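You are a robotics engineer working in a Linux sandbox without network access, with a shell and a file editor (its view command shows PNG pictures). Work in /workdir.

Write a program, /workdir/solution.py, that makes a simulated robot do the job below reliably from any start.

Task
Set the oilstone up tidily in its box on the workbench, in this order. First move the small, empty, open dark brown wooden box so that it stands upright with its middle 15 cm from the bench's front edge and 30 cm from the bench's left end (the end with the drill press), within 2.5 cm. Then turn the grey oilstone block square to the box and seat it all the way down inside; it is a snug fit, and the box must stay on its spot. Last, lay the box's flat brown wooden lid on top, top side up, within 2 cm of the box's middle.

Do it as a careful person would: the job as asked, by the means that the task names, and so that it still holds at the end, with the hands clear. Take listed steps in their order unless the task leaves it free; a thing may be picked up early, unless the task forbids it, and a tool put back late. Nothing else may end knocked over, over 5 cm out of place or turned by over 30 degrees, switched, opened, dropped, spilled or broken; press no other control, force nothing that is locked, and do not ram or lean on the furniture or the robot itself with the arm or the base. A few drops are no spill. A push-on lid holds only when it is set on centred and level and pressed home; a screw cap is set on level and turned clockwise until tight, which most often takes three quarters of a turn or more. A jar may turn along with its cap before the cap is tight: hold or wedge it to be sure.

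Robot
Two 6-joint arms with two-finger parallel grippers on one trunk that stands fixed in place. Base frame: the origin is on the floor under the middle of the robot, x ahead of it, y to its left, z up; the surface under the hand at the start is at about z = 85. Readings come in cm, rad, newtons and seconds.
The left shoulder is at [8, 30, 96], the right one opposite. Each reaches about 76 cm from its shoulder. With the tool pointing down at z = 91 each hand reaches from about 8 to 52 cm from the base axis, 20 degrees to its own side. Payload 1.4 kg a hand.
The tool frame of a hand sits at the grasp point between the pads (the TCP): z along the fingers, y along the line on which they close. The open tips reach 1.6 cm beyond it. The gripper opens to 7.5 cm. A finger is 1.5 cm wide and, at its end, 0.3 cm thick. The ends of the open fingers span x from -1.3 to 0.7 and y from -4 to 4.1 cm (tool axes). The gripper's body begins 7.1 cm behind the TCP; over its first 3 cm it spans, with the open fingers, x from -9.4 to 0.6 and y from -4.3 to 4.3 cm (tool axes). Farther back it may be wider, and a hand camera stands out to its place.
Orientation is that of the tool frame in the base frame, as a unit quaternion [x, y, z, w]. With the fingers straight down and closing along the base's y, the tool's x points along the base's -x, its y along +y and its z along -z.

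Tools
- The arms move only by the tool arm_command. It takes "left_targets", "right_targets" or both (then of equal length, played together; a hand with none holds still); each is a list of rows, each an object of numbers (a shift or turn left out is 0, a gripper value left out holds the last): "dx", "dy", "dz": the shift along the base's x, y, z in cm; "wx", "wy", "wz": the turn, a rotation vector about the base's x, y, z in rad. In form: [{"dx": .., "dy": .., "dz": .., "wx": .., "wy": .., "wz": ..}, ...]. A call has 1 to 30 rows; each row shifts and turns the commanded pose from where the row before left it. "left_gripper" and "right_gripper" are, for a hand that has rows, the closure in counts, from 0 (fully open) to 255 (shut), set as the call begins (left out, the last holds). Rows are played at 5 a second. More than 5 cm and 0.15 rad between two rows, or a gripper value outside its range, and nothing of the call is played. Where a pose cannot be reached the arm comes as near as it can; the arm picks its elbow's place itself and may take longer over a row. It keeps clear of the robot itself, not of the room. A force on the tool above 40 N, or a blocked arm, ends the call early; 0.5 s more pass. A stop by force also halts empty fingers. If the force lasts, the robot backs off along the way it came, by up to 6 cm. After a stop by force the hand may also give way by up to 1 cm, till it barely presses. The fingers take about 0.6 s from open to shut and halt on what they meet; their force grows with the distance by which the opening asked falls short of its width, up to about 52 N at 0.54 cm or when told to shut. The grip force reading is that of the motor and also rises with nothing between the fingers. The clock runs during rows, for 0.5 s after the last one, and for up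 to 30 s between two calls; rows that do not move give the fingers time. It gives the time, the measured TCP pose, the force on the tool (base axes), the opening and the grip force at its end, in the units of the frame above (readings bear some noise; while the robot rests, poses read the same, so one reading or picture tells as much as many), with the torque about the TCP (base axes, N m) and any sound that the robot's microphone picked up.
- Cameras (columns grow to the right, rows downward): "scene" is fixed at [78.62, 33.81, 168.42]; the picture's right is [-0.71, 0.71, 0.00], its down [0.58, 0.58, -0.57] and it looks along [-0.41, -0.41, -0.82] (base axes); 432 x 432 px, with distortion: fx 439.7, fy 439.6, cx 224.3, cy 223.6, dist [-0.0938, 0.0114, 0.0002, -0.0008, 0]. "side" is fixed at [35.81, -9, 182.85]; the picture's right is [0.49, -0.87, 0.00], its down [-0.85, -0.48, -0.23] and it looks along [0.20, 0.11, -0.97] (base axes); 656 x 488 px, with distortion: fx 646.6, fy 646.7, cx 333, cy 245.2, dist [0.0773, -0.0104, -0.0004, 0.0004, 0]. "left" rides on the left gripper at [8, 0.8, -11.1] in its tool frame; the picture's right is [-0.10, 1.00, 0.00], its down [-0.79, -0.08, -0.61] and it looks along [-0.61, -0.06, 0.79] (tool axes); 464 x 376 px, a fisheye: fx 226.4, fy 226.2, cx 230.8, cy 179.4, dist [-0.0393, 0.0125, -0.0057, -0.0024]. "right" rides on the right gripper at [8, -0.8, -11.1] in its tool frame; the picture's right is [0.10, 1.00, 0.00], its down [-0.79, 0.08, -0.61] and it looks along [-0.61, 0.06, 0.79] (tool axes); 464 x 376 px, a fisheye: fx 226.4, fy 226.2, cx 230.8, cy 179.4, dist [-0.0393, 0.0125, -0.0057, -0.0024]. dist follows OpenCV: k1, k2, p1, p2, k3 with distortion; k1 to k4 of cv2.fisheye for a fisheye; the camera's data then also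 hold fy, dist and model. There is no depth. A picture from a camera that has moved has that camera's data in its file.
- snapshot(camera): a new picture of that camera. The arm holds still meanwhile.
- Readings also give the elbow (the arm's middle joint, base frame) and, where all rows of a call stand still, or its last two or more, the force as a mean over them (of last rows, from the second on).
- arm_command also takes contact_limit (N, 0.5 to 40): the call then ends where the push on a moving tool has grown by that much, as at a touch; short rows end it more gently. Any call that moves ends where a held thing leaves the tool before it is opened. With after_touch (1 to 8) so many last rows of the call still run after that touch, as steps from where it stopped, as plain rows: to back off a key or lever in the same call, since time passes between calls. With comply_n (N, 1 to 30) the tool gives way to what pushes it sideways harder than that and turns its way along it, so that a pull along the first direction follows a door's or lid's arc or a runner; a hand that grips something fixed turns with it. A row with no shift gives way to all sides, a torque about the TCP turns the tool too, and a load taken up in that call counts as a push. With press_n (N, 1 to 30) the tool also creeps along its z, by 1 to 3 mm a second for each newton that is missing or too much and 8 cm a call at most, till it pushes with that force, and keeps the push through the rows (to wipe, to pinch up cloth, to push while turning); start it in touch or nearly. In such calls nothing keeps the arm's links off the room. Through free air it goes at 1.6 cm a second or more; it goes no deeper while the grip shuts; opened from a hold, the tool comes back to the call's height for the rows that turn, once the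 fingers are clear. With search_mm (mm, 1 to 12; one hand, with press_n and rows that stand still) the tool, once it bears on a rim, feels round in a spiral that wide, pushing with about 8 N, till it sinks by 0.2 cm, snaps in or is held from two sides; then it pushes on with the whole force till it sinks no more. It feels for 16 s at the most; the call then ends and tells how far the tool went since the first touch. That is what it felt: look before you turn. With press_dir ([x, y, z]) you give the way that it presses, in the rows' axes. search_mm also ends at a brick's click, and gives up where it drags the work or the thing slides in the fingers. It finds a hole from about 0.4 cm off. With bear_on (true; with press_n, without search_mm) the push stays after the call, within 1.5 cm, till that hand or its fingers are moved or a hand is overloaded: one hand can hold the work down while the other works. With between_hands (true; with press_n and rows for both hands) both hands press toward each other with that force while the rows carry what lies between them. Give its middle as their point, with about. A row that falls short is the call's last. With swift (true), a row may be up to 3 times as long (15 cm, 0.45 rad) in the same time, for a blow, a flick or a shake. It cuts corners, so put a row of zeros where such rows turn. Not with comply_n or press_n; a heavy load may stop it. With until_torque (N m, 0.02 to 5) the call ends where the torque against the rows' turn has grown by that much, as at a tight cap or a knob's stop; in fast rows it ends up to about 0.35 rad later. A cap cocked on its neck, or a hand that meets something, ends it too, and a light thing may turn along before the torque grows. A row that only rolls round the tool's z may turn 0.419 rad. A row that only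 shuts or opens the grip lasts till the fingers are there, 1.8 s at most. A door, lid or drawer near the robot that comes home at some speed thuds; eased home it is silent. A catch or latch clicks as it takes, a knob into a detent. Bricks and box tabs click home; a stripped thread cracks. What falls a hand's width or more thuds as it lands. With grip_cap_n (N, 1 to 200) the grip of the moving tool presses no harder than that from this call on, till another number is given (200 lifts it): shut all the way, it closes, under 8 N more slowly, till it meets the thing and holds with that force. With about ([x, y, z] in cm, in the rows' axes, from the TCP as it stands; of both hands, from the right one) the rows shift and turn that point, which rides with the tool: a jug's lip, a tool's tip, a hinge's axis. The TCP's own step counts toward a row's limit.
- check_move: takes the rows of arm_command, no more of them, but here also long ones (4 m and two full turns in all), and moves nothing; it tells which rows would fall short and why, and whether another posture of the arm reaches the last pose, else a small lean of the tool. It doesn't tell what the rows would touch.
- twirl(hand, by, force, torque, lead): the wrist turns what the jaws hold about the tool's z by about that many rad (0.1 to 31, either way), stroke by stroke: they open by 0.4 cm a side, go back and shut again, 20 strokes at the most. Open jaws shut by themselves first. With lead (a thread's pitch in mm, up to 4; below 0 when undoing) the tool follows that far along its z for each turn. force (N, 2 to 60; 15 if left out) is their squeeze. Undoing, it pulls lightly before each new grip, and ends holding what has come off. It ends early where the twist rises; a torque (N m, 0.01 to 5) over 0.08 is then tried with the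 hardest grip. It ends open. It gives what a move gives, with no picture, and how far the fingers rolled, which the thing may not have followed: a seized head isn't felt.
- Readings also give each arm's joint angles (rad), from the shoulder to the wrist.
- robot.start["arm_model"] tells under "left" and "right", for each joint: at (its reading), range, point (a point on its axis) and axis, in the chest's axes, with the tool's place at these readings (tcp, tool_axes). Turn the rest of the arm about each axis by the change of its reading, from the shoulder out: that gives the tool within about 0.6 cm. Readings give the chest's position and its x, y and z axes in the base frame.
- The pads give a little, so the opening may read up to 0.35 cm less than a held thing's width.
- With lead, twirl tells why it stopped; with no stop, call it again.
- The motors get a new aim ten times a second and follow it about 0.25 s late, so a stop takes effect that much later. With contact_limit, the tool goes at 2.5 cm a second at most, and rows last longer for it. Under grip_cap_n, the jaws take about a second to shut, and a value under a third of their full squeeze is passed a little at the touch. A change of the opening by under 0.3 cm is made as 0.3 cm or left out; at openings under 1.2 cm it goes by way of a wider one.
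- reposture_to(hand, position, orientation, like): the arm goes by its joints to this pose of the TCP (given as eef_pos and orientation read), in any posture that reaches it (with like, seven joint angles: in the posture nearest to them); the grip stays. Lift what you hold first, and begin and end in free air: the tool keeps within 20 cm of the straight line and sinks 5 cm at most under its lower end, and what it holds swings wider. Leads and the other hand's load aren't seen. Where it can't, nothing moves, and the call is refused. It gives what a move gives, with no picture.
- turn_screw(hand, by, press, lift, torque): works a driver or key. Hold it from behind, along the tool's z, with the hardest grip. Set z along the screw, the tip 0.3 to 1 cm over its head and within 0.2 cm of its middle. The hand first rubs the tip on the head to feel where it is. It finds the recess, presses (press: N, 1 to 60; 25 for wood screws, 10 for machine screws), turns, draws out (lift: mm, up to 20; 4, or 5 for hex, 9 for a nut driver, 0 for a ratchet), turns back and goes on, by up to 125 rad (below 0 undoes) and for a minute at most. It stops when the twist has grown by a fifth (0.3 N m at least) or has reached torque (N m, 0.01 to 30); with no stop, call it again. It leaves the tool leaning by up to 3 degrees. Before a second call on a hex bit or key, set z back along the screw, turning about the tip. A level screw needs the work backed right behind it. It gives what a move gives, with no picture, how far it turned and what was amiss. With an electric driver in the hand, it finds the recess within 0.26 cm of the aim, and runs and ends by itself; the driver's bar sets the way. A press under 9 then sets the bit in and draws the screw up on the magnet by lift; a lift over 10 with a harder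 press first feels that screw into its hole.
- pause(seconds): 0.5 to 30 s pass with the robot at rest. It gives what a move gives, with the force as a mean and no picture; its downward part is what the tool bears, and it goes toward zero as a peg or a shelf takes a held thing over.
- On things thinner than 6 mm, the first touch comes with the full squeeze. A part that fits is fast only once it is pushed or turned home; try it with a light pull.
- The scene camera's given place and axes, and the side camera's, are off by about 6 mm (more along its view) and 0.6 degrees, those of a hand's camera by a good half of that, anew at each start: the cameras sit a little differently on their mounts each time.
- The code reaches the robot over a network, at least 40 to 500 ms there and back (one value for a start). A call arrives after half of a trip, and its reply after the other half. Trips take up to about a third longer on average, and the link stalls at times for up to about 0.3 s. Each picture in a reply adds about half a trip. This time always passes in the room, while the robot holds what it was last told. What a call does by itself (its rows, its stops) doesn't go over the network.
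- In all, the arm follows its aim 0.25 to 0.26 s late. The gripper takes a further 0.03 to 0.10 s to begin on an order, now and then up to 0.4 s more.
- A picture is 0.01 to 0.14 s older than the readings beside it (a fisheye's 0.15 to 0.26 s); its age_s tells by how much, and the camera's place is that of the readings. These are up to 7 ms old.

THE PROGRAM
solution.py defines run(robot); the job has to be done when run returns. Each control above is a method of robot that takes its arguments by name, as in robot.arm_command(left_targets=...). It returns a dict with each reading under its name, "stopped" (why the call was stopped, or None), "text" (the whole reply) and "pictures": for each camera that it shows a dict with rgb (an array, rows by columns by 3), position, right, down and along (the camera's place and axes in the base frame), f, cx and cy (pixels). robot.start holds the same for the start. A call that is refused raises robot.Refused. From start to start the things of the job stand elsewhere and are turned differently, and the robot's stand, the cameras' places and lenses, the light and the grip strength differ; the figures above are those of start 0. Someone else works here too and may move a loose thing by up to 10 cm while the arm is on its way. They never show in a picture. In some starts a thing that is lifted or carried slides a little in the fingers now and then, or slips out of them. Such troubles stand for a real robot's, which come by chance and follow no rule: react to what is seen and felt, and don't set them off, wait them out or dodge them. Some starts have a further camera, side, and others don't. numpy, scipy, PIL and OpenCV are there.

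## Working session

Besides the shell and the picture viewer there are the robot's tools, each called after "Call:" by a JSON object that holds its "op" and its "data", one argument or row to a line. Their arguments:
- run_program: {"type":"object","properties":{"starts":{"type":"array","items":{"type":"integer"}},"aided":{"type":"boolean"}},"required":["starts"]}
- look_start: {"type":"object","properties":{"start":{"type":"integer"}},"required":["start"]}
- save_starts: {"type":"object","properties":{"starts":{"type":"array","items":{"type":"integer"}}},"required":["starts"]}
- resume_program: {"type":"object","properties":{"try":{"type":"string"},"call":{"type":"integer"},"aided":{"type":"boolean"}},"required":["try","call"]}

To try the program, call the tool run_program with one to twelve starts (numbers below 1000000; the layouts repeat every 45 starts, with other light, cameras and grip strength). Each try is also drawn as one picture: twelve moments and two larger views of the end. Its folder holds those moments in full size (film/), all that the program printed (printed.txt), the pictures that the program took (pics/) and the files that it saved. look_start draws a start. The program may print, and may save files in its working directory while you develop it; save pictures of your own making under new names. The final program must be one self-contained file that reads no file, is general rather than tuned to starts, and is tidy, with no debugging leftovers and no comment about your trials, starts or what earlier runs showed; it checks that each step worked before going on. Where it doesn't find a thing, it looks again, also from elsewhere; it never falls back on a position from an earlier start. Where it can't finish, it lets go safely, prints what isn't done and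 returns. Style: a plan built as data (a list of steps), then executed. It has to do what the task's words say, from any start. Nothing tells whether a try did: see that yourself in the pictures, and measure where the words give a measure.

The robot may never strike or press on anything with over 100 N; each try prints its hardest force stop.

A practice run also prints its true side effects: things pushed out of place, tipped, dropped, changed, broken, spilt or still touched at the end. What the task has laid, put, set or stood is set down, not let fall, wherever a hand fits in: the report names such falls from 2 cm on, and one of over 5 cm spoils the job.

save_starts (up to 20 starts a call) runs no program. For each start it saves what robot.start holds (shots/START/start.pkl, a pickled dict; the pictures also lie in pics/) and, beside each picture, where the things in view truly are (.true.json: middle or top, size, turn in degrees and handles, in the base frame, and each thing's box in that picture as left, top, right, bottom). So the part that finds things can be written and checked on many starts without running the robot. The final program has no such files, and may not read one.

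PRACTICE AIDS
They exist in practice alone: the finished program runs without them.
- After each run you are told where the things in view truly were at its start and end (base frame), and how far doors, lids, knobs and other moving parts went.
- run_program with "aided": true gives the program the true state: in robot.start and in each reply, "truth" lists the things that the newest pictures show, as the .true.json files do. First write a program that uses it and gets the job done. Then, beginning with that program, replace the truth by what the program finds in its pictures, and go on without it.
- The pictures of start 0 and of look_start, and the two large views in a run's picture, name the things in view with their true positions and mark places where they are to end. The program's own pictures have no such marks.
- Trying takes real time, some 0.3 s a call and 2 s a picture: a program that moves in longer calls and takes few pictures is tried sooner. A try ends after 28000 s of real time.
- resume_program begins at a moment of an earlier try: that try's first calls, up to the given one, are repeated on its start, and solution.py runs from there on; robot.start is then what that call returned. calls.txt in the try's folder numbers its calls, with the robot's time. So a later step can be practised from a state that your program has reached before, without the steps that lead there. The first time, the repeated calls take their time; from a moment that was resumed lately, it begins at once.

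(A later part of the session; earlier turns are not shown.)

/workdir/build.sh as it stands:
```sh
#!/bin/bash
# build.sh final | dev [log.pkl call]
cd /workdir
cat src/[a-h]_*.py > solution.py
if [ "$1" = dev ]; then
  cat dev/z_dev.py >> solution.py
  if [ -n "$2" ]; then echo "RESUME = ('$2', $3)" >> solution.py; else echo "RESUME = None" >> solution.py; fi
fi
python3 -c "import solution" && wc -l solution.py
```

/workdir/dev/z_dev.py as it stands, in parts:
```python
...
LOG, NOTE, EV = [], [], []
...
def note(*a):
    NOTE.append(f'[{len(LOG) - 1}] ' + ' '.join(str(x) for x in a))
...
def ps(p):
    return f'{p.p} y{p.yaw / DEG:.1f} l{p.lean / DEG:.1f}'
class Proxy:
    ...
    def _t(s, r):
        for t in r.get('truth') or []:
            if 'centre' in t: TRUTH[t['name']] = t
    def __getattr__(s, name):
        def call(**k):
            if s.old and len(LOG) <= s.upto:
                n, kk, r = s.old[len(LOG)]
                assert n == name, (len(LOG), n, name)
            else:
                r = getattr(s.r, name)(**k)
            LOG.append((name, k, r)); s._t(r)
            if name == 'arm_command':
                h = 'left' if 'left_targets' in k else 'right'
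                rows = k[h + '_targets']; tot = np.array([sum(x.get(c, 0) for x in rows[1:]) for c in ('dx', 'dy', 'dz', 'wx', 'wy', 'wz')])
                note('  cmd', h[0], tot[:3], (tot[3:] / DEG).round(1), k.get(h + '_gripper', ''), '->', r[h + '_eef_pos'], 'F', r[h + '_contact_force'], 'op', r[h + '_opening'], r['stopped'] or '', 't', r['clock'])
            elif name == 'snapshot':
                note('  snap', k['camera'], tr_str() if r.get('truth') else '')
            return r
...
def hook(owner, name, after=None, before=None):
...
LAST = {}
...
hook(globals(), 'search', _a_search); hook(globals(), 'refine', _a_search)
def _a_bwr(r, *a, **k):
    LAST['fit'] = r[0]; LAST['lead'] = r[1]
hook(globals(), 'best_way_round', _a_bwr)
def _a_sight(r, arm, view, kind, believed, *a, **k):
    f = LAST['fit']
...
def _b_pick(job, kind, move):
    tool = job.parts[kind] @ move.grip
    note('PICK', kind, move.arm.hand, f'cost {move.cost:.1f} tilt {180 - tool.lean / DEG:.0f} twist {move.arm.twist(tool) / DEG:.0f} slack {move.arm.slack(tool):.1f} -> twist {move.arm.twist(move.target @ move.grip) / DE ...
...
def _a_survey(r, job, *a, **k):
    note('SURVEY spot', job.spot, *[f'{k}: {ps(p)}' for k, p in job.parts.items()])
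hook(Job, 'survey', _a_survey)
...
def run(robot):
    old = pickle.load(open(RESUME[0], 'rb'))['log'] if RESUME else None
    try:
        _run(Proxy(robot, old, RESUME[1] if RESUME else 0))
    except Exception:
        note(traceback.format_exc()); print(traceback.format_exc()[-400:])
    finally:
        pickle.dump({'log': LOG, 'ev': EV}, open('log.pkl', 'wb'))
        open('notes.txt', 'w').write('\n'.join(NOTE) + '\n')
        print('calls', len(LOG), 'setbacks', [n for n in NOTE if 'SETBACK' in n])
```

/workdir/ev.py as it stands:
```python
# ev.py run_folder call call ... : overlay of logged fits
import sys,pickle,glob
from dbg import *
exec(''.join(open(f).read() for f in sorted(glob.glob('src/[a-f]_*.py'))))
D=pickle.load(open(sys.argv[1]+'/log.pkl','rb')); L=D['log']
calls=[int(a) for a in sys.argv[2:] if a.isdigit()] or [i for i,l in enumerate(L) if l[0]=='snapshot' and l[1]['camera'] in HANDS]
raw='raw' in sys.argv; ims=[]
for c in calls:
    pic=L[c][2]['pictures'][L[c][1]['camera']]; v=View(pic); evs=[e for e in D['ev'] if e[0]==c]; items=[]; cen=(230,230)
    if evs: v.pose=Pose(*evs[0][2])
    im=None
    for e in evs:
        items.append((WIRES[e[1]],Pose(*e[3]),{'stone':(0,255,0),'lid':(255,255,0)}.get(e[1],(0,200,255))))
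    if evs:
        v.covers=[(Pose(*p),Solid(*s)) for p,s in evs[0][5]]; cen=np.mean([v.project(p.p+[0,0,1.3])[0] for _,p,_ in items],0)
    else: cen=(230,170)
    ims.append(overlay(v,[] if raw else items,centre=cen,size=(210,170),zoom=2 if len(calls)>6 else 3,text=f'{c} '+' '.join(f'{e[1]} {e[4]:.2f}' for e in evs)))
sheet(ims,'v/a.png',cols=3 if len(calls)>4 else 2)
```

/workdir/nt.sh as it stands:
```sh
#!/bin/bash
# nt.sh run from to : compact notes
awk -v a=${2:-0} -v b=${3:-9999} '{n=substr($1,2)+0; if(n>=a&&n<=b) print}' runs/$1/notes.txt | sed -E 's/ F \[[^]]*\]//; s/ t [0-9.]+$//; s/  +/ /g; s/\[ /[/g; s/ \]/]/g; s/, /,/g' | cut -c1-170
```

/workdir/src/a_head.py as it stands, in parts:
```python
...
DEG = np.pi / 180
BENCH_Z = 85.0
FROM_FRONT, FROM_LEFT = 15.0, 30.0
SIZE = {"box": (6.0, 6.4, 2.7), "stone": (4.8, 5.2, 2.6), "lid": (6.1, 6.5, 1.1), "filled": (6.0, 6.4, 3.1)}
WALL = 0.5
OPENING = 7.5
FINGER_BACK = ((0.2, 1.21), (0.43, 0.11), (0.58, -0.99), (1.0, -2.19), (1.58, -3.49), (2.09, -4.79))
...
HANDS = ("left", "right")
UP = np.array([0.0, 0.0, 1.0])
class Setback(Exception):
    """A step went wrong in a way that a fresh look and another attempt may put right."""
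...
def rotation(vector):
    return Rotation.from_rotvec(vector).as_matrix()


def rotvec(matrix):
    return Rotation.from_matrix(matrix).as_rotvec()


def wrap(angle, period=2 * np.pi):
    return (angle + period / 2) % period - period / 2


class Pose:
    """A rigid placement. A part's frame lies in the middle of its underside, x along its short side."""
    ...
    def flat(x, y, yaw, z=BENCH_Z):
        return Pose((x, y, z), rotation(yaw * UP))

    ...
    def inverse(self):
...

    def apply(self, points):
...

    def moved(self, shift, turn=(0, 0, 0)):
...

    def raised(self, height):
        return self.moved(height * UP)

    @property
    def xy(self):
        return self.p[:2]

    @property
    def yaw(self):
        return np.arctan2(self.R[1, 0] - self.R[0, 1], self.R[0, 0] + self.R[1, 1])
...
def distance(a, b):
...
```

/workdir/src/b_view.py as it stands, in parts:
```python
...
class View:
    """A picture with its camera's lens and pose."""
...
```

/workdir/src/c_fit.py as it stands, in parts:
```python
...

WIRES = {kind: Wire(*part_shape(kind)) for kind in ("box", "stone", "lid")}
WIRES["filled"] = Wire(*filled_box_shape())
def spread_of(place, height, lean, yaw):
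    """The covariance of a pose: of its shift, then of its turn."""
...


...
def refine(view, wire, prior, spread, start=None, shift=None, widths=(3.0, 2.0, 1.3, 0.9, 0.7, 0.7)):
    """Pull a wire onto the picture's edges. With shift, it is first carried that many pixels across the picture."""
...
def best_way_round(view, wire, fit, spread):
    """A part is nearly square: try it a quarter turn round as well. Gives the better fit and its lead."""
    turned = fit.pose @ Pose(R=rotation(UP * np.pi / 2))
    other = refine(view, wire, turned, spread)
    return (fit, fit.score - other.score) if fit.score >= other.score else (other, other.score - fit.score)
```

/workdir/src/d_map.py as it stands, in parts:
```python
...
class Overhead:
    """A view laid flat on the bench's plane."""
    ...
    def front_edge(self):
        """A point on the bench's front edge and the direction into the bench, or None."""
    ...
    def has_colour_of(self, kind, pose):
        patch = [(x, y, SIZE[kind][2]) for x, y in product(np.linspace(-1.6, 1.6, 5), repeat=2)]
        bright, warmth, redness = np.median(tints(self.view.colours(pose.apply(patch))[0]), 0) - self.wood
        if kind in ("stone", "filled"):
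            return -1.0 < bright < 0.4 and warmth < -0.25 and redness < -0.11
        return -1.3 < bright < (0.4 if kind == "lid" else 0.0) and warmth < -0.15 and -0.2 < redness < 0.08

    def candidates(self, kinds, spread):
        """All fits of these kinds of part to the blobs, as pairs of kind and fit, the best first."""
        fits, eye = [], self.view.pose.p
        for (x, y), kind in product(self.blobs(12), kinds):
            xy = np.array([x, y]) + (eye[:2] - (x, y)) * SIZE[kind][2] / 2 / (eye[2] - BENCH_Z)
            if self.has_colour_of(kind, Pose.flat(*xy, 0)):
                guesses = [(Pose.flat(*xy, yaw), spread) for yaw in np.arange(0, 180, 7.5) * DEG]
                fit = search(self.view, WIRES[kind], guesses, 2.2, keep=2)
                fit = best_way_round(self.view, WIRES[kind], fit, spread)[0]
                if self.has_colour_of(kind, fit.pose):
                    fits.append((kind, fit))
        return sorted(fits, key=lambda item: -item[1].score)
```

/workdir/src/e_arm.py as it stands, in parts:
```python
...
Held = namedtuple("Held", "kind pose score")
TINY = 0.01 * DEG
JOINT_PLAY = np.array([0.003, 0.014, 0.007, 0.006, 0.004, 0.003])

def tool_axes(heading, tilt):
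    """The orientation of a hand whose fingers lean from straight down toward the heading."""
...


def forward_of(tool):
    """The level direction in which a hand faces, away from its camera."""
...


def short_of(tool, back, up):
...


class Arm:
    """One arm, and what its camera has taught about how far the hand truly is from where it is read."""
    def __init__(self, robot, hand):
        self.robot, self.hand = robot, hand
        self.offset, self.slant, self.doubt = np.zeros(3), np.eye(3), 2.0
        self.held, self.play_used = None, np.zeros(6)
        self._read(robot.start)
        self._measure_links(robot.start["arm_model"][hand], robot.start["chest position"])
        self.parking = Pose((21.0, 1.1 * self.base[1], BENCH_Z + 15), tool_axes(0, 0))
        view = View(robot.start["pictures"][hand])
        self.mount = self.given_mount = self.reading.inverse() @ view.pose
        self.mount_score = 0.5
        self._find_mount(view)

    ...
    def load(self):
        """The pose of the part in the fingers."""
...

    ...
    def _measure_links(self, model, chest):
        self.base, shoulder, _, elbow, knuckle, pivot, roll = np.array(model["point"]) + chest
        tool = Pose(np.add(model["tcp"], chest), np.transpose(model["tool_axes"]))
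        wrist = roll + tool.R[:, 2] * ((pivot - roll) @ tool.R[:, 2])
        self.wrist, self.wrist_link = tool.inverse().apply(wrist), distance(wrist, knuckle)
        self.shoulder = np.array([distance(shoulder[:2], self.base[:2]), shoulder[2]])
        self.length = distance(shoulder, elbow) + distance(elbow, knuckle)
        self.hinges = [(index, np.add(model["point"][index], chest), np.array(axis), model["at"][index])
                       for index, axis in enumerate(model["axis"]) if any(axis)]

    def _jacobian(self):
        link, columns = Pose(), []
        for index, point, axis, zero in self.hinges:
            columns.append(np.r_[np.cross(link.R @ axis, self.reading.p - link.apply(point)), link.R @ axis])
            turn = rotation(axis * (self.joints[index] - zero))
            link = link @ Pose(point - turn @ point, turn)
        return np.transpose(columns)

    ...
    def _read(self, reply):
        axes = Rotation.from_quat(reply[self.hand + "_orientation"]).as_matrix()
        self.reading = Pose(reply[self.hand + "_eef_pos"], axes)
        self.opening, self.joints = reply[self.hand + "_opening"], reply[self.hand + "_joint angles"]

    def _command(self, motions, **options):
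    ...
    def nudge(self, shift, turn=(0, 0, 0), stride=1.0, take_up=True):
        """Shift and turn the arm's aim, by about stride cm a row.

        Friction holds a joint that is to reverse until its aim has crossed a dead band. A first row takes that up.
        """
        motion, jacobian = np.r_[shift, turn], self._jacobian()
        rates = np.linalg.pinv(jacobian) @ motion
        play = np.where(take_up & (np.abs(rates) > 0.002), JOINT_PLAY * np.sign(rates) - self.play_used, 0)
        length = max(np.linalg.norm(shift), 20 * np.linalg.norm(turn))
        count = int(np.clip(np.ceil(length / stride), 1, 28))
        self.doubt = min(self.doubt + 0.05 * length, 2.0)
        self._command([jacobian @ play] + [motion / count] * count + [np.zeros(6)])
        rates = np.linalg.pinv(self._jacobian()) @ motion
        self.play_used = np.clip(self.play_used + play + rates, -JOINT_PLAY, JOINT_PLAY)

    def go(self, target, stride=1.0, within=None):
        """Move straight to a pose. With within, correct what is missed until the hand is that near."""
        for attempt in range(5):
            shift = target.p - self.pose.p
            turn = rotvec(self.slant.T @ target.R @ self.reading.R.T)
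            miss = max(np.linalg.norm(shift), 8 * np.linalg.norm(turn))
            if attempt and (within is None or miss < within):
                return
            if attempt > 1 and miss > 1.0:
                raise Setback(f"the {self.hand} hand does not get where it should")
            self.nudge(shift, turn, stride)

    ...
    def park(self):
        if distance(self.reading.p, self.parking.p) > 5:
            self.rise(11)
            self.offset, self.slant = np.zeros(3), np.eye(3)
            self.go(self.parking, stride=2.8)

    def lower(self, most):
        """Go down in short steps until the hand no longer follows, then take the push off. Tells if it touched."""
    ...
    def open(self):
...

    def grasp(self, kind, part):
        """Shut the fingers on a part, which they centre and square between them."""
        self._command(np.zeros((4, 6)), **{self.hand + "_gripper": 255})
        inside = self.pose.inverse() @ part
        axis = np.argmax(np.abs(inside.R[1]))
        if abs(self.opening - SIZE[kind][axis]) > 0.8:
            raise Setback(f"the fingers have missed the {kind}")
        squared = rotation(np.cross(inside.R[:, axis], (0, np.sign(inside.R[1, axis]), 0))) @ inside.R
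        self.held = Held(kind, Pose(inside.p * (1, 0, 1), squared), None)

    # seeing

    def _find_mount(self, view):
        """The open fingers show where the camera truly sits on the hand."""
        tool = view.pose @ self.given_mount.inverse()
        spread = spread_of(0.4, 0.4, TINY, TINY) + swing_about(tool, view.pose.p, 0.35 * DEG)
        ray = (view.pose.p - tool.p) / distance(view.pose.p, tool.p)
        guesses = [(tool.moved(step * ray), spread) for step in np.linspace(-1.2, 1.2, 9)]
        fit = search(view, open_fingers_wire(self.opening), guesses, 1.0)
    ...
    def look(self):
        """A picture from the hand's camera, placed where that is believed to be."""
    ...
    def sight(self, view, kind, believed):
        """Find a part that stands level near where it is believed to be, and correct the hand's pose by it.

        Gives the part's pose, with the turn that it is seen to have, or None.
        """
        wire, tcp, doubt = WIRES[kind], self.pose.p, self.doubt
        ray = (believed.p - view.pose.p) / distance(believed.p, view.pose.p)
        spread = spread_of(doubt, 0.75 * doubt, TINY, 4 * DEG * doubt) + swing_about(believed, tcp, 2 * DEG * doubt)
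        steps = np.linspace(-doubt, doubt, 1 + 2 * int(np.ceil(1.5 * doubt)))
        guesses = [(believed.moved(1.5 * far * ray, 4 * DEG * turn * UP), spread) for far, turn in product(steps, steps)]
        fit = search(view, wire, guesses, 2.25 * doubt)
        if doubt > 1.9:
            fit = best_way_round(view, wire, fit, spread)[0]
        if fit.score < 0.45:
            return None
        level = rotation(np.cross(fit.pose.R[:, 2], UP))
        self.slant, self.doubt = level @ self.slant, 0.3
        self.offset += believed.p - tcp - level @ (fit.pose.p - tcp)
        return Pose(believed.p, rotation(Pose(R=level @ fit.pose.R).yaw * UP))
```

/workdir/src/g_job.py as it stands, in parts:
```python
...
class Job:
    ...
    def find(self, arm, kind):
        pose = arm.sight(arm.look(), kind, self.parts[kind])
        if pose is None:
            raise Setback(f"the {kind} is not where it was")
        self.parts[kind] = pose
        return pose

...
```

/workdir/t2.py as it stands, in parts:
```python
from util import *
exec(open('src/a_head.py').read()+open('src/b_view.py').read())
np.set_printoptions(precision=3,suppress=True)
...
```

View /workdir/v/a.png

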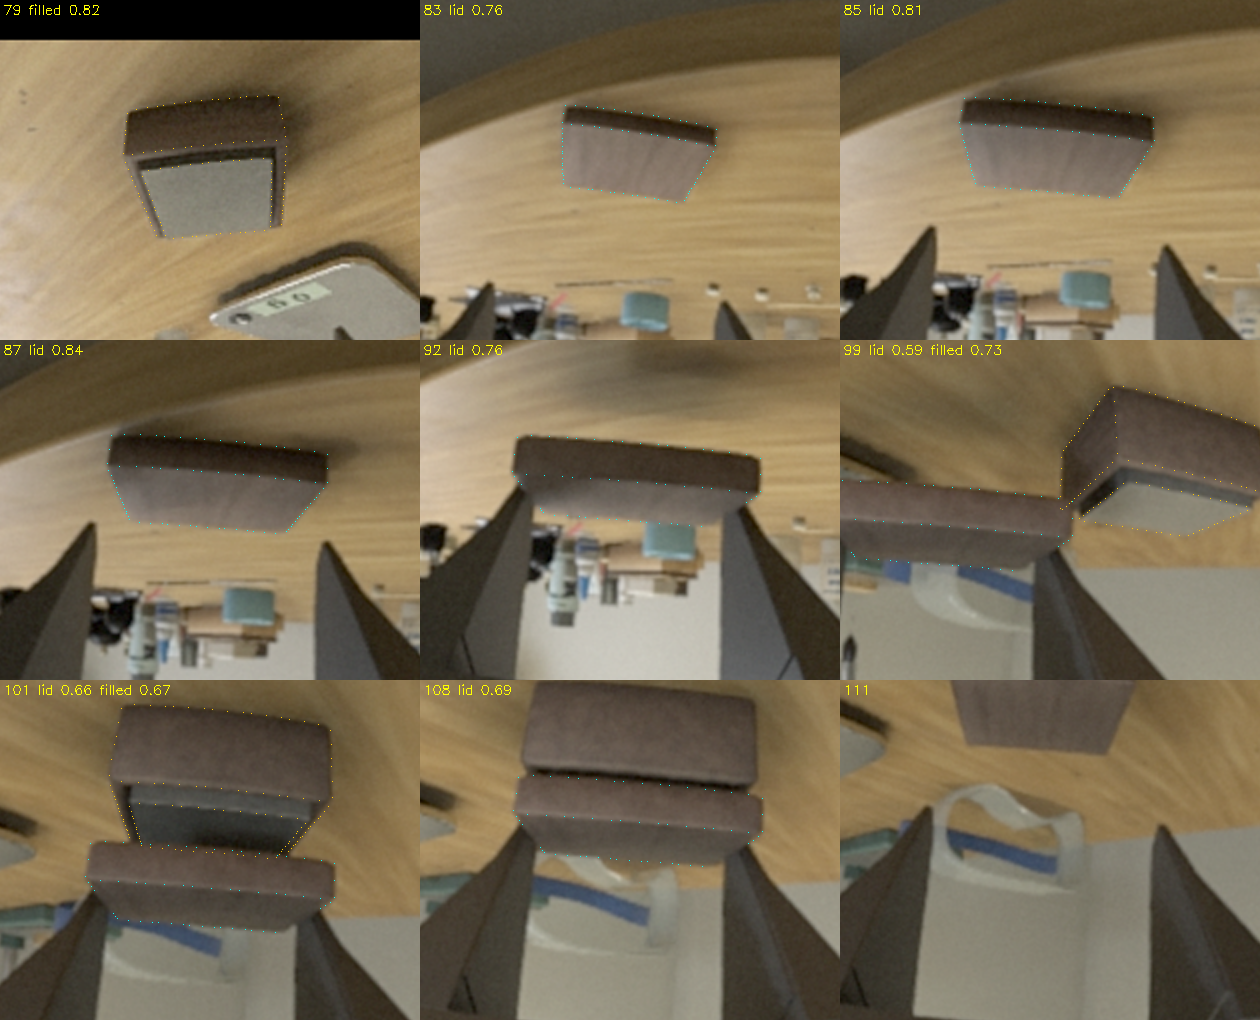

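```bash
cd /workdir
python3 - <<'EOF'
s=open('src/a_head.py').read()
s=s.replace('''SIZE = {"box": (6.0, 6.4, 2.7), "stone": (4.8, 5.2, 2.6), "lid": (6.1, 6.5, 1.1), "filled": (6.0, 6.4, 3.1)}
''','''SIZE = {"box": (6.0, 6.4, 2.7), "stone": (4.8, 5.2, 2.6), "lid": (6.1, 6.5, 1.1),
        "filled": (6.0, 6.4, 3.1), "closed": (6.1, 6.5, 3.8)}
''')
s=s.replace('''    def raised(self, height):
        return self.moved(height * UP)
''','''    def raised(self, height):
        return self.moved(height * UP)

    def spun(self, angle):
        return Pose(self.p, self.R @ rotation(angle * UP))

    def toward(self, other, share):
        return self.moved(share * (other.p - self.p), share * rotvec(other.R @ self.R.T))
''')
open('src/a_head.py','w').write(s)

s=open('src/c_fit.py').read()
s=s.replace('''for kind in ("box", "stone", "lid")}''','''for kind in ("box", "stone", "lid", "closed")}''')
s=s.replace('''    turned = fit.pose @ Pose(R=rotation(UP * np.pi / 2))
    other = refine(view, wire, turned, spread)
    return (fit, fit.score - other.score) if fit.score >= other.score else (other, other.score - fit.score)
''','''    return max(fit, refine(view, wire, fit.pose.spun(np.pi / 2), spread), key=lambda way: way.score)
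''').replace(''' Gives the better fit and its lead."""''','''"""''')
open('src/c_fit.py','w').write(s)
s=open('src/d_map.py').read()
s=s.replace('best_way_round(self.view, WIRES[kind], fit, spread)[0]','best_way_round(self.view, WIRES[kind], fit, spread)')
s=s.replace('(0.4 if kind == "lid" else 0.0)','(0.0 if kind == "box" else 0.4)')
open('src/d_map.py','w').write(s)

s=open('src/e_arm.py').read()
s=s.replace('JOINT_PLAY = np.array([0.003, 0.014,','JOINT_PLAY = np.array([0.003, 0.012,')
s=s.replace('''        self.held, self.play_used = None, np.zeros(6)
        self._read(robot.start)
        self._measure_links(robot.start["arm_model"][hand], robot.start["chest position"])
''','''        self.held, self.play, self.play_used = None, JOINT_PLAY, np.zeros(6)
        self._measure_links(robot.start["arm_model"][hand], robot.start["chest position"])
        self._read(robot.start)
''')
s=s.replace('''        self.hinges = [(index, np.add(model["point"][index], chest), np.array(axis), model["at"][index])
                       for index, axis in enumerate(model["axis"]) if any(axis)]
''','''        self.turning = np.any(model["axis"], axis=1)
        self.hinges = np.add(model["point"], chest)[self.turning], np.array(model["axis"])[self.turning]
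        self.zeros = np.array(model["at"])[self.turning]
''')
s=s.replace('''        for index, point, axis, zero in self.hinges:
''','''        for point, axis, angle in zip(*self.hinges, self.joints - self.zeros):
''').replace('rotation(axis * (self.joints[index] - zero))','rotation(axis * angle)')
s=s.replace('''        self.opening, self.joints = reply[self.hand + "_opening"], reply[self.hand + "_joint angles"]
''','''        self.joints = np.array(reply[self.hand + "_joint angles"])[self.turning]
        self.opening = reply[self.hand + "_opening"]
''')
a=s.index('        Friction holds a joint'); b=s.index('    def go(')
s=s[:a]+'''        Friction holds a joint that is to reverse until its aim has crossed a dead band. A first row takes that play
        up, and how far the joint then goes tells how wide the band is.
        """
        motion, jacobian, before = np.r_[shift, turn], self._jacobian(), self.joints
        rates = np.linalg.pinv(jacobian) @ motion
        extra = np.where(take_up & (np.abs(rates) > 0.002), self.play * np.sign(rates) - self.play_used, 0)
        length = max(np.linalg.norm(shift), 20 * np.linalg.norm(turn))
        count = int(np.clip(np.ceil(length / stride), 1, 28))
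        self.doubt = min(self.doubt + 0.05 * length, 2.0)
        self._command([jacobian @ extra] + [motion / count] * count + [np.zeros(6)])
        if length < 2.5:
            overshoot = (self.joints - before - rates) * np.sign(rates) * (np.abs(extra) > 1.2 * self.play)
            self.play = np.clip(self.play - 0.3 * overshoot, 0.3 * JOINT_PLAY, 1.6 * JOINT_PLAY)
        rates = np.linalg.pinv(self._jacobian()) @ motion
        self.play_used = np.clip(self.play_used + extra + rates, -self.play, self.play)

'''+s[b:]
s=s.replace('''            if attempt > 1 and miss > 1.0:''','''            if attempt > 1 and miss > within + 0.8:''')
s=s.replace('''            self.go(self.parking, stride=2.8)''','''            self.go(self.parking, stride=2.8, within=3.0)''')
s=s.replace('''        if doubt > 1.9:
            fit = best_way_round(view, wire, fit, spread)[0]
''','')
a=s.index('    def grasp('); b=s.index('    # seeing')
s=s[:a]+'''    def shut(self):
        self._command(np.zeros((4, 6)), **{self.hand + "_gripper": 255})

    def hold(self, kind, part):
        """Take note of the part that the fingers have shut on, and so have centred and squared between them."""
        inside = self.pose.inverse() @ part
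        axis = np.argmax(np.abs(inside.R[1]))
        squared = rotation(np.cross(inside.R[:, axis], (0, np.sign(inside.R[1, axis]), 0))) @ inside.R
        self.held = Held(kind, Pose(inside.p * (1, 0, 1), squared), None)

    def bring(self, pose, **options):
        """Move the held part to a pose."""
        self.go(pose @ self.held.pose.inverse(), **options)

'''+s[b:]
open('src/e_arm.py','w').write(s)
EOF
cat > src/f_plan.py <<'EOF'
# ---------------------------------------------------------------- choosing grips

Move = namedtuple("Move", "cost arm grip target")
TIP_HEIGHT = {"box": 1.25, "filled": 1.0, "stone": 1.35, "lid": 0.2}
TILTS = np.arange(10, 56, 5) * DEG
CAMERA_POINT, CAMERA_RADIUS = (8.0, 0.0, -11.1), 2.0
FINGER_POINTS = [(x, side * y, z) for side in (1, -1) for x, y, z in
                 ((0.7, 4.0, 1.6), (-0.6, 4.0, 1.6), (0.7, 4.4, -1.0), (-2.2, 4.2, -0.6), (0.7, 5.3, -3.5))]
ENTRY_LEAN = 8 * DEG
RIM = SIZE["box"][2]


def grips_on(kind):
    """The ways to hold a part, each a cost of its own and a pose of the hand in the part's frame."""
    for quarter, tilt, off_centre in product(range(4), TILTS, (0.0,) if kind == "stone" else (0.0, 1.5)):
        height = TIP_HEIGHT[kind] + 1.6 * np.cos(tilt) + 0.7 * np.sin(tilt)
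        tool = short_of(Pose(height * UP, tool_axes(quarter * np.pi / 2, tilt)), 0.9 * np.sin(tilt) + off_centre, 0)
        if kind == "stone":
            yield ((tilt - 20 * DEG) / (14 * DEG)) ** 2, tool
        else:
            yield ((tilt - 15 * DEG) / (25 * DEG)) ** 2 + 1.5 * off_centre + 0.2 * (quarter % 2 == 0), tool


GRIPS = {kind: list(grips_on(kind)) for kind in TIP_HEIGHT}


def room_around(points, others):
    """How far each point is from the nearest of the other parts."""
    room = np.full(len(points), 20.0)
    for kind, pose in others:
        half = np.array(SIZE[kind]) / 2
        outside = np.abs((points - pose.p) @ pose.R - half * UP) - half
        room = np.minimum(room, np.linalg.norm(np.maximum(outside, 0), axis=1) + np.minimum(outside.max(1), 0))
    return room


def room_for_hand(tool, others):
    points = tool.apply([CAMERA_POINT] + FINGER_POINTS)
    room = room_around(points, others)
    return min(min(room[0], points[0, 2] - BENCH_Z) - CAMERA_RADIUS, room[1:].min())


def room_for_part(kind, pose, others):
    shares = np.linspace(-0.5, 0.5, 5)
    return room_around(pose.apply(np.array(list(product(shares, shares, [0.05]))) * SIZE[kind]), others).min()


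def effort(arm, tool, others):
    """How awkward a pose of the hand is, by the arm's reach and by the room around the fingers and the camera."""
    twist = arm.twist(tool)
    slack = arm.slack(tool) if twist < 80 * DEG else -1.0
    if slack < 0.3:
        return np.inf
    cramp = max(1.3 - room_for_hand(tool, others), 0)
    return (twist / (50 * DEG)) ** 2 + 0.4 * max(4.5 - slack, 0) ** 2 + 8 * cramp ** 2


def best_move(arms, kind, source, near_source, targets, near_target):
    """The easiest way for one hand to take a part from source to one of the targets, each a cost and a pose."""
    best = Move(np.inf, None, None, None)
    for arm, (own, grip) in product(arms, GRIPS[kind]):
        picking = own + effort(arm, source @ grip, near_source) if own < best.cost else np.inf
        for extra, target in targets:
            if picking + extra < best.cost:
                cost = picking + extra + effort(arm, target @ grip, near_target)
                if cost < best.cost:
                    best = Move(cost, arm, grip, target)
    return best


def far_corner(base, box):
    """The signs, along the box's own axes, of its corner that is farthest from an arm's base."""
    return np.where((box.p - base) @ box.R < 0, -1.0, 1.0) * (1, 1, 0)


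def stone_at_corner(box, corner, gap, height, lean=ENTRY_LEAN):
    """The stone leaning into a corner of the box: its low corner is gap from both walls and height over the rim."""
    axes = rotation(lean * np.cross(UP, corner))
    low_corner = corner * (np.array(SIZE["box"]) / 2 - WALL - gap) + (RIM + height) * UP
    return box @ Pose(low_corner - axes @ (corner * SIZE["stone"] / 2), axes)


def both_ways(pose):
    return [pose, pose.spun(np.pi)]


def way_into(arms, kind, source, box, others):
    """The easiest move that takes the stone into the box or the lid onto it."""
    moves = []
    for arm in arms:
        targets = [(0, stone_at_corner(way, far_corner(arm.base, way), 0, 0) if kind == "stone" else way.raised(RIM))
                   for way in both_ways(box)]
        moves.append(best_move([arm], kind, source, others + [("filled", box)], targets, others))
    return min(moves, key=lambda move: move.cost)


EOF
cat > src/g_bench.py <<'EOF'
# ---------------------------------------------------------------- what is where

FROM_AFAR = spread_of(2, 0.15, 0.5 * DEG, 10 * DEG)


class Bench:
    """The bench's front left corner, and the parts as last seen: the box (empty, filled or closed) and loose ones."""

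    def __init__(self):
        self.box_kind, self.parts = "box", {}
        self.corner = self.inward = None
        self.corners, self.biases = {}, {}

    @property
    def box(self):
        return self.parts[self.box_kind]

    @property
    def wanted(self):
        return {"box": ("box", "stone", "lid"), "filled": ("filled", "lid"), "closed": ("closed",)}[self.box_kind]

    def point(self, from_front, from_left):
        return self.corner + from_front * self.inward + from_left * self.inward[::-1] * (1, -1)

    @property
    def spot(self):
        return self.point(FROM_FRONT, FROM_LEFT)

    def others(self, *kinds):
        return [(kind, pose) for kind, pose in self.parts.items() if kind not in kinds]

    def becomes(self, box_kind):
        box, self.box_kind = self.box, box_kind
        self.parts = {kind: pose for kind, pose in self.parts.items() if kind in self.wanted} | {box_kind: box}

    def parts_in(self, overhead):
        found = {}
        candidates = overhead.candidates(self.wanted, FROM_AFAR)
        for wanted in self.wanted:
            for kind, fit in candidates:
                if kind == wanted and fit.score > 0.45 and all(distance(fit.pose.xy, f.pose.xy) > 4 for f in found.values()):
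                    found.setdefault(kind, fit)
        return found

    def update(self, overheads):
        sightings = {name: self.parts_in(overhead) for name, overhead in overheads.items()}
        boxes = {name: found[self.box_kind].pose.xy for name, found in sightings.items() if self.box_kind in found}
        if len(boxes) > 1 and distance(*boxes.values()) < 4:
            self.biases = {name: xy - np.mean(list(boxes.values()), 0) for name, xy in boxes.items()}
        for name, overhead in overheads.items():
            front = None if name in self.corners else overhead.front_edge()
            corner = None if front is None else overhead.corner(*front)
            if corner is not None:
                self.corners[name] = corner, front[1]
        corners = [(corner - self.biases.get(name, 0), inward) for name, (corner, inward) in self.corners.items()]
        if corners:
            self.corner, self.inward = np.mean([c for c in corners if distance(c[0], corners[0][0]) < 3], 0)
        missing = []
        for kind in self.wanted:
            fits = [(found[kind].score, found[kind].pose.xy - self.biases.get(name, 0), found[kind].pose.yaw)
                    for name, found in sightings.items() if kind in found]
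            if not fits:
                missing.append(kind)
                continue
            _, xy, yaw = max(fits, key=lambda fit: fit[0])
            xy = np.mean([other for _, other, _ in fits if distance(other, xy) < 2.5], 0)
            known = self.parts.get(kind)
            if known and distance(known.xy, xy) < 3.5 and abs(wrap(yaw - known.yaw, np.pi / 2)) < 10 * DEG:
                yaw = known.yaw + wrap(yaw - known.yaw, np.pi / 2)
            self.parts[kind] = Pose.flat(*xy, yaw)
        return missing


EOF
git mv 2>/dev/null; rm src/g_job.py; cat > src/h_job.py <<'EOF'
# ---------------------------------------------------------------- the job

EASY = 9.0


class Job:
    def __init__(self, robot):
        self.robot, self.bench = robot, Bench()
        self.arms = [Arm(robot, hand) for hand in HANDS]
        self.cameras = [name for name in ("scene", "side") if name in robot.start["pictures"]]
        self.surprised, self.placings = False, 0

    # looking

    def survey(self):
        for arm in self.arms:
            arm.park()
        views = {name: View(self.robot.snapshot(camera=name)["pictures"][name]) for name in self.cameras}
        missing = self.bench.update({name: Overhead(view) for name, view in views.items()})
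        if missing or self.bench.corner is None:
            raise Setback(f"not found: {missing}")

    def find(self, arm, kind):
        pose = arm.sight(arm.look(), kind, self.bench.parts[kind])
        if pose is None:
            raise Setback(f"the {kind} is not where it was")
        self.bench.parts[kind] = pose
        return pose

    # handling

    def pick(self, kind, move):
        arm, grip, parts = move.arm, move.grip, self.bench.parts
        arm.go(short_of(parts[kind] @ grip, 4, 8), stride=2.8, within=1.0)
        self.find(arm, kind)
        self.surprised = np.linalg.norm(arm.offset[:2]) > 2.5 and not self.surprised
        if self.surprised:
            raise Setback(f"the {kind} has been moved")
        for back, up, within in ((2, 4, 0.5), (1, 2.2, 0.3)):
            arm.go(short_of(parts[kind] @ grip, back, up), within=within)
            self.find(arm, kind)
        arm.go(parts[kind] @ grip, stride=0.6, within=0.2)
        arm.shut()
        short, long, _ = SIZE[kind]
        if not short - 0.5 < arm.opening < long + 0.3:
            raise Setback(f"the fingers have missed the {kind}")
        if (arm.opening < short + 0.1) != (abs(grip.R[0, 1]) > 0.5):
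            parts[kind] = parts[kind].spun(np.pi / 2)
            raise Setback(f"the {kind} lies the other way round")
        arm.hold(kind, parts[kind])
        arm.go(short_of(arm.pose, 0.5, 2.8), within=0.7)
        arm.look()

    def carry(self, arm, target):
        """Take the held part over to a pose, no higher than the parts on the way call for."""
        kind, start, grip = arm.held.kind, arm.load, arm.held.pose.inverse()
        others, legs = self.bench.others(kind), int(np.ceil(distance(start.p, target.p) / 8))
        for lift in np.arange(0, 2.1, 0.5):
            first, last = start.raised(max(target.p[2] + lift - start.p[2] - 1, 0) + min(lift, 1)), target.raised(lift)
            path = [first.toward(last, share) for share in np.linspace(0, 1, 4 * legs)]
            if all(min(room_for_part(kind, at, others), room_for_hand(at @ grip, others)) > 1.0 for at in path):
                break
        if first.p[2] > start.p[2] + 0.3:
            arm.bring(first, within=0.5)
        for share in np.arange(1, legs + 1) / legs:
            arm.bring(first.toward(last, share), stride=1.6)

    def put_down(self, arm):
        kind = arm.held.kind
        if not arm.lower(arm.load.p[2] - BENCH_Z + 2.5):
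            raise Setback(f"the {kind} does not touch down")
        self.bench.parts[kind] = Pose.flat(*arm.load.xy, arm.load.yaw)
        self.withdraw(arm)

    def withdraw(self, arm):
        arm.open()
        arm.go(short_of(arm.pose, 0.5, 3))
        arm.go(short_of(arm.pose, 1.5, 4), stride=2.0)

    def transfer(self, kind, move):
        if move.arm is None:
            raise Setback(f"the {kind} is out of reach")
        self.pick(kind, move)
        self.carry(move.arm, move.target.raised(2.8))
        move.arm.look()
        move.arm.bring(move.target.raised(1.3), within=0.3)
        self.put_down(move.arm)

    def put_aside(self, kind, onward):
        """Move a part to a free place. The function onward tells how awkward its next move from a pose would be."""
        bench, others = self.bench, self.bench.others(kind)
        keep_free = others + [("box", Pose.flat(*bench.spot, 0))] * (kind != bench.box_kind)
        places = [Pose.flat(*bench.point(depth, along), 0) for depth in (6.5, 13) for along in np.arange(12, 62, 6)]
        places = [place for place in places if room_for_part(kind, place, keep_free) > 3]
        places.sort(key=lambda place: distance(place.xy, bench.spot) + distance(place.xy, bench.parts[kind].xy)
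                    + 1.5 * (place.xy @ bench.inward) + 0.5 * abs(place.p[1]))
        poses = [place.spun(yaw) for place in places[:5] for yaw in np.arange(0, 180, 22.5) * DEG]
        costs = [onward(pose) for pose in poses]
        targets = [(cost, way) for cost, pose in zip(costs, poses) for way in both_ways(pose)]
        return best_move(self.arms, kind, bench.parts[kind], others, targets, others)

    def view_box_from_beside(self, arm, target, height):
        """Hold the part next to the box, where it does not hide it, and find the box, turned as target is."""
        bench, tool = self.bench, target @ arm.held.pose.inverse()
        box = min(both_ways(bench.box), key=lambda way: abs(wrap(way.yaw - target.yaw)))
        bench.parts[bench.box_kind] = box
        sides = [box.moved(height * UP + side * 7.5 * np.cross(UP, forward_of(tool))) for side in (1, -1)]
        self.carry(arm, min(sides, key=lambda side: effort(arm, side @ arm.held.pose.inverse(), [])
                            + 0.1 * distance(side.p, arm.load.p) + 0.1 * side.xy @ bench.inward))
        self.find(arm, bench.box_kind)

    def fetch(self, kind):
        """Pick the stone or the lid up for the box. If one hand cannot do both, only move it to a handier place."""
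        bench, others = self.bench, self.bench.others(kind, self.bench.box_kind)
        move = way_into(self.arms, kind, bench.parts[kind], bench.box, others)
        if move.cost > EASY:
            relay = self.put_aside(kind, lambda pose: way_into(self.arms, kind, pose, bench.box, others).cost)
            if relay.cost + 3 < move.cost or move.arm is None:
                return self.transfer(kind, relay)
        self.pick(kind, move)
        return move

    # the steps

    def box_is_placed(self):
        tolerance = {"box": 1.0 + 0.2 * min(self.placings, 4), "filled": 1.9, "closed": 2.3}[self.bench.box_kind]
        return distance(self.bench.box.xy, self.bench.spot) < tolerance

    def place_box(self):
        bench, kind = self.bench, self.bench.box_kind
        others, targets = bench.others(kind), []
        for yaw in np.arange(0, 180, 10) * DEG:
            box = Pose.flat(*bench.spot, yaw)
            if room_for_part(kind, box, others) > 1.0:
                later = [way_into(self.arms, part, pose, box, []).cost for part, pose in others]
                targets += [(np.minimum(later, EASY + 3).sum(), way) for way in both_ways(box)]
        if not targets:
            nearest = min(others, key=lambda other: distance(other[1].xy, bench.spot))[0]
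            return self.transfer(nearest, self.put_aside(nearest, lambda pose: 0))
        least = min(cost for cost, _ in targets)
        targets = [(cost - least, way) for cost, way in targets]
        move = best_move(self.arms, kind, bench.box, others, targets, others)
        if move.cost > EASY:
            relay = self.put_aside(kind, lambda pose: best_move(self.arms, kind, pose, others, targets, others).cost)
            if relay.cost + 3 < move.cost:
                return self.transfer(kind, relay)
        self.placings += 1
        self.transfer(kind, move)

    def stone_is_seated(self):
        return self.bench.box_kind != "box"

    def seat_stone(self):
        move, bench = self.fetch("stone"), self.bench
        if not move:
            return
        arm = move.arm
        self.view_box_from_beside(arm, move.target, 3.4)
        corner = far_corner(arm.base, bench.box)
        arm.go(arm.pose.raised(max(BENCH_Z + RIM + 1.4 - arm.load.p[2], 0)), within=0.4)
        for gap, height, within in ((1.6, 1.2, 0.4), (0.8, 0.5, 0.2)):
            arm.bring(stone_at_corner(bench.box, corner, gap, height), within=within)
            self.find(arm, "box")
        box = bench.box
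        arm.bring(stone_at_corner(box, corner, 0.6, -0.4), stride=0.4, within=0.2)
        DEVLOOK(arm)
        arm.bring(stone_at_corner(box, corner, -0.3, -0.5), stride=0.3)
        DEVLOOK(arm)
        arm.bring(stone_at_corner(box, corner, -0.35, -1.2, 7 * DEG), stride=0.3)
        DEVLOOK(arm)
        arm.bring(stone_at_corner(box, corner, -0.3, -1.1, 0), stride=0.5)
        DEVLOOK(arm)
        if arm.load.p[2] > BENCH_Z + RIM - 0.6:
            raise Setback("the stone has caught on the rim")
        arm.bring(Pose.flat(*bench.spot, box.yaw).raised(RIM - 1.1), stride=0.4)
        arm.lower(1.2)
        DEVLOOK(arm)
        bench.parts["box"] = Pose.flat(*arm.load.xy, arm.load.yaw)
        self.withdraw(arm)
        bench.becomes("filled")
        self.find(arm, "filled")

    def lid_is_on(self):
        return self.bench.box_kind == "closed"

    def lay_lid(self):
        move, bench = self.fetch("lid"), self.bench
        if not move:
            return
        arm = move.arm
        self.view_box_from_beside(arm, move.target, 3.8)
        arm.go(arm.pose.raised(max(BENCH_Z + 4.4 - arm.load.p[2], 0)), within=0.4)
        arm.bring(bench.box.raised(4.4), within=0.3)
        self.find(arm, "filled")
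        arm.bring(bench.box.raised(3.5), within=0.15, stride=0.4)
        arm.lower(2.5)
        DEVLOOK(arm)
        self.withdraw(arm)
        bench.becomes("closed")
        self.find(arm, "closed")

    def let_go(self):
        for arm in self.arms:
            if arm.held:
                self.put_down(arm)
            elif arm.opening < OPENING - 0.3:
                self.withdraw(arm)


Step = namedtuple("Step", "name is_done do")
PLAN = [
    Step("put the box on its spot", Job.box_is_placed, Job.place_box),
    Step("seat the stone in the box", Job.stone_is_seated, Job.seat_stone),
    Step("lay the lid on top", Job.lid_is_on, Job.lay_lid),
]
ROUNDS = 12


def run(robot):
    job, undone = Job(robot), PLAN
    for _ in range(ROUNDS):
        try:
            job.let_go()
            job.survey()
            undone = [step for step in PLAN if not step.is_done(job)]
            if not undone:
                print("The oilstone is set up in its box.")
                return
            undone[0].do(job)
        except (Setback, robot.Refused) as trouble:
            print("Setback:", trouble)
    print("Not done:", "; ".join(step.name for step in undone))
EOF
python3 - <<'EOF'
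s=open('/workdir/dev/z_dev.py').read()
s=s.replace("""def _a_bwr(r, *a, **k):
    LAST['fit'] = r[0]; LAST['lead'] = r[1]
hook(globals(), 'best_way_round', _a_bwr)
""","""def DEVLOOK(arm):
    arm.robot.snapshot(camera=arm.hand); note('   believed', ps(arm.load), 'play', (arm.play * 1e3).round())
""")
s=s.replace("job.parts","job.bench.parts").replace("job.spot","job.bench.spot")
s=s.replace("print('calls', len(LOG), 'setbacks', [n for n in NOTE if 'SETBACK' in n])","print('calls', len(LOG))")
s=s.replace("LOG.append((name, k, r)); s._t(r)","LOG.append((name, k, r)); s._t(r); s.t0 = time.process_time()")
open('/workdir/dev/z_dev.py','w').write(s)
EOF
./build.sh dev
```

```text
1204 solution.py
```

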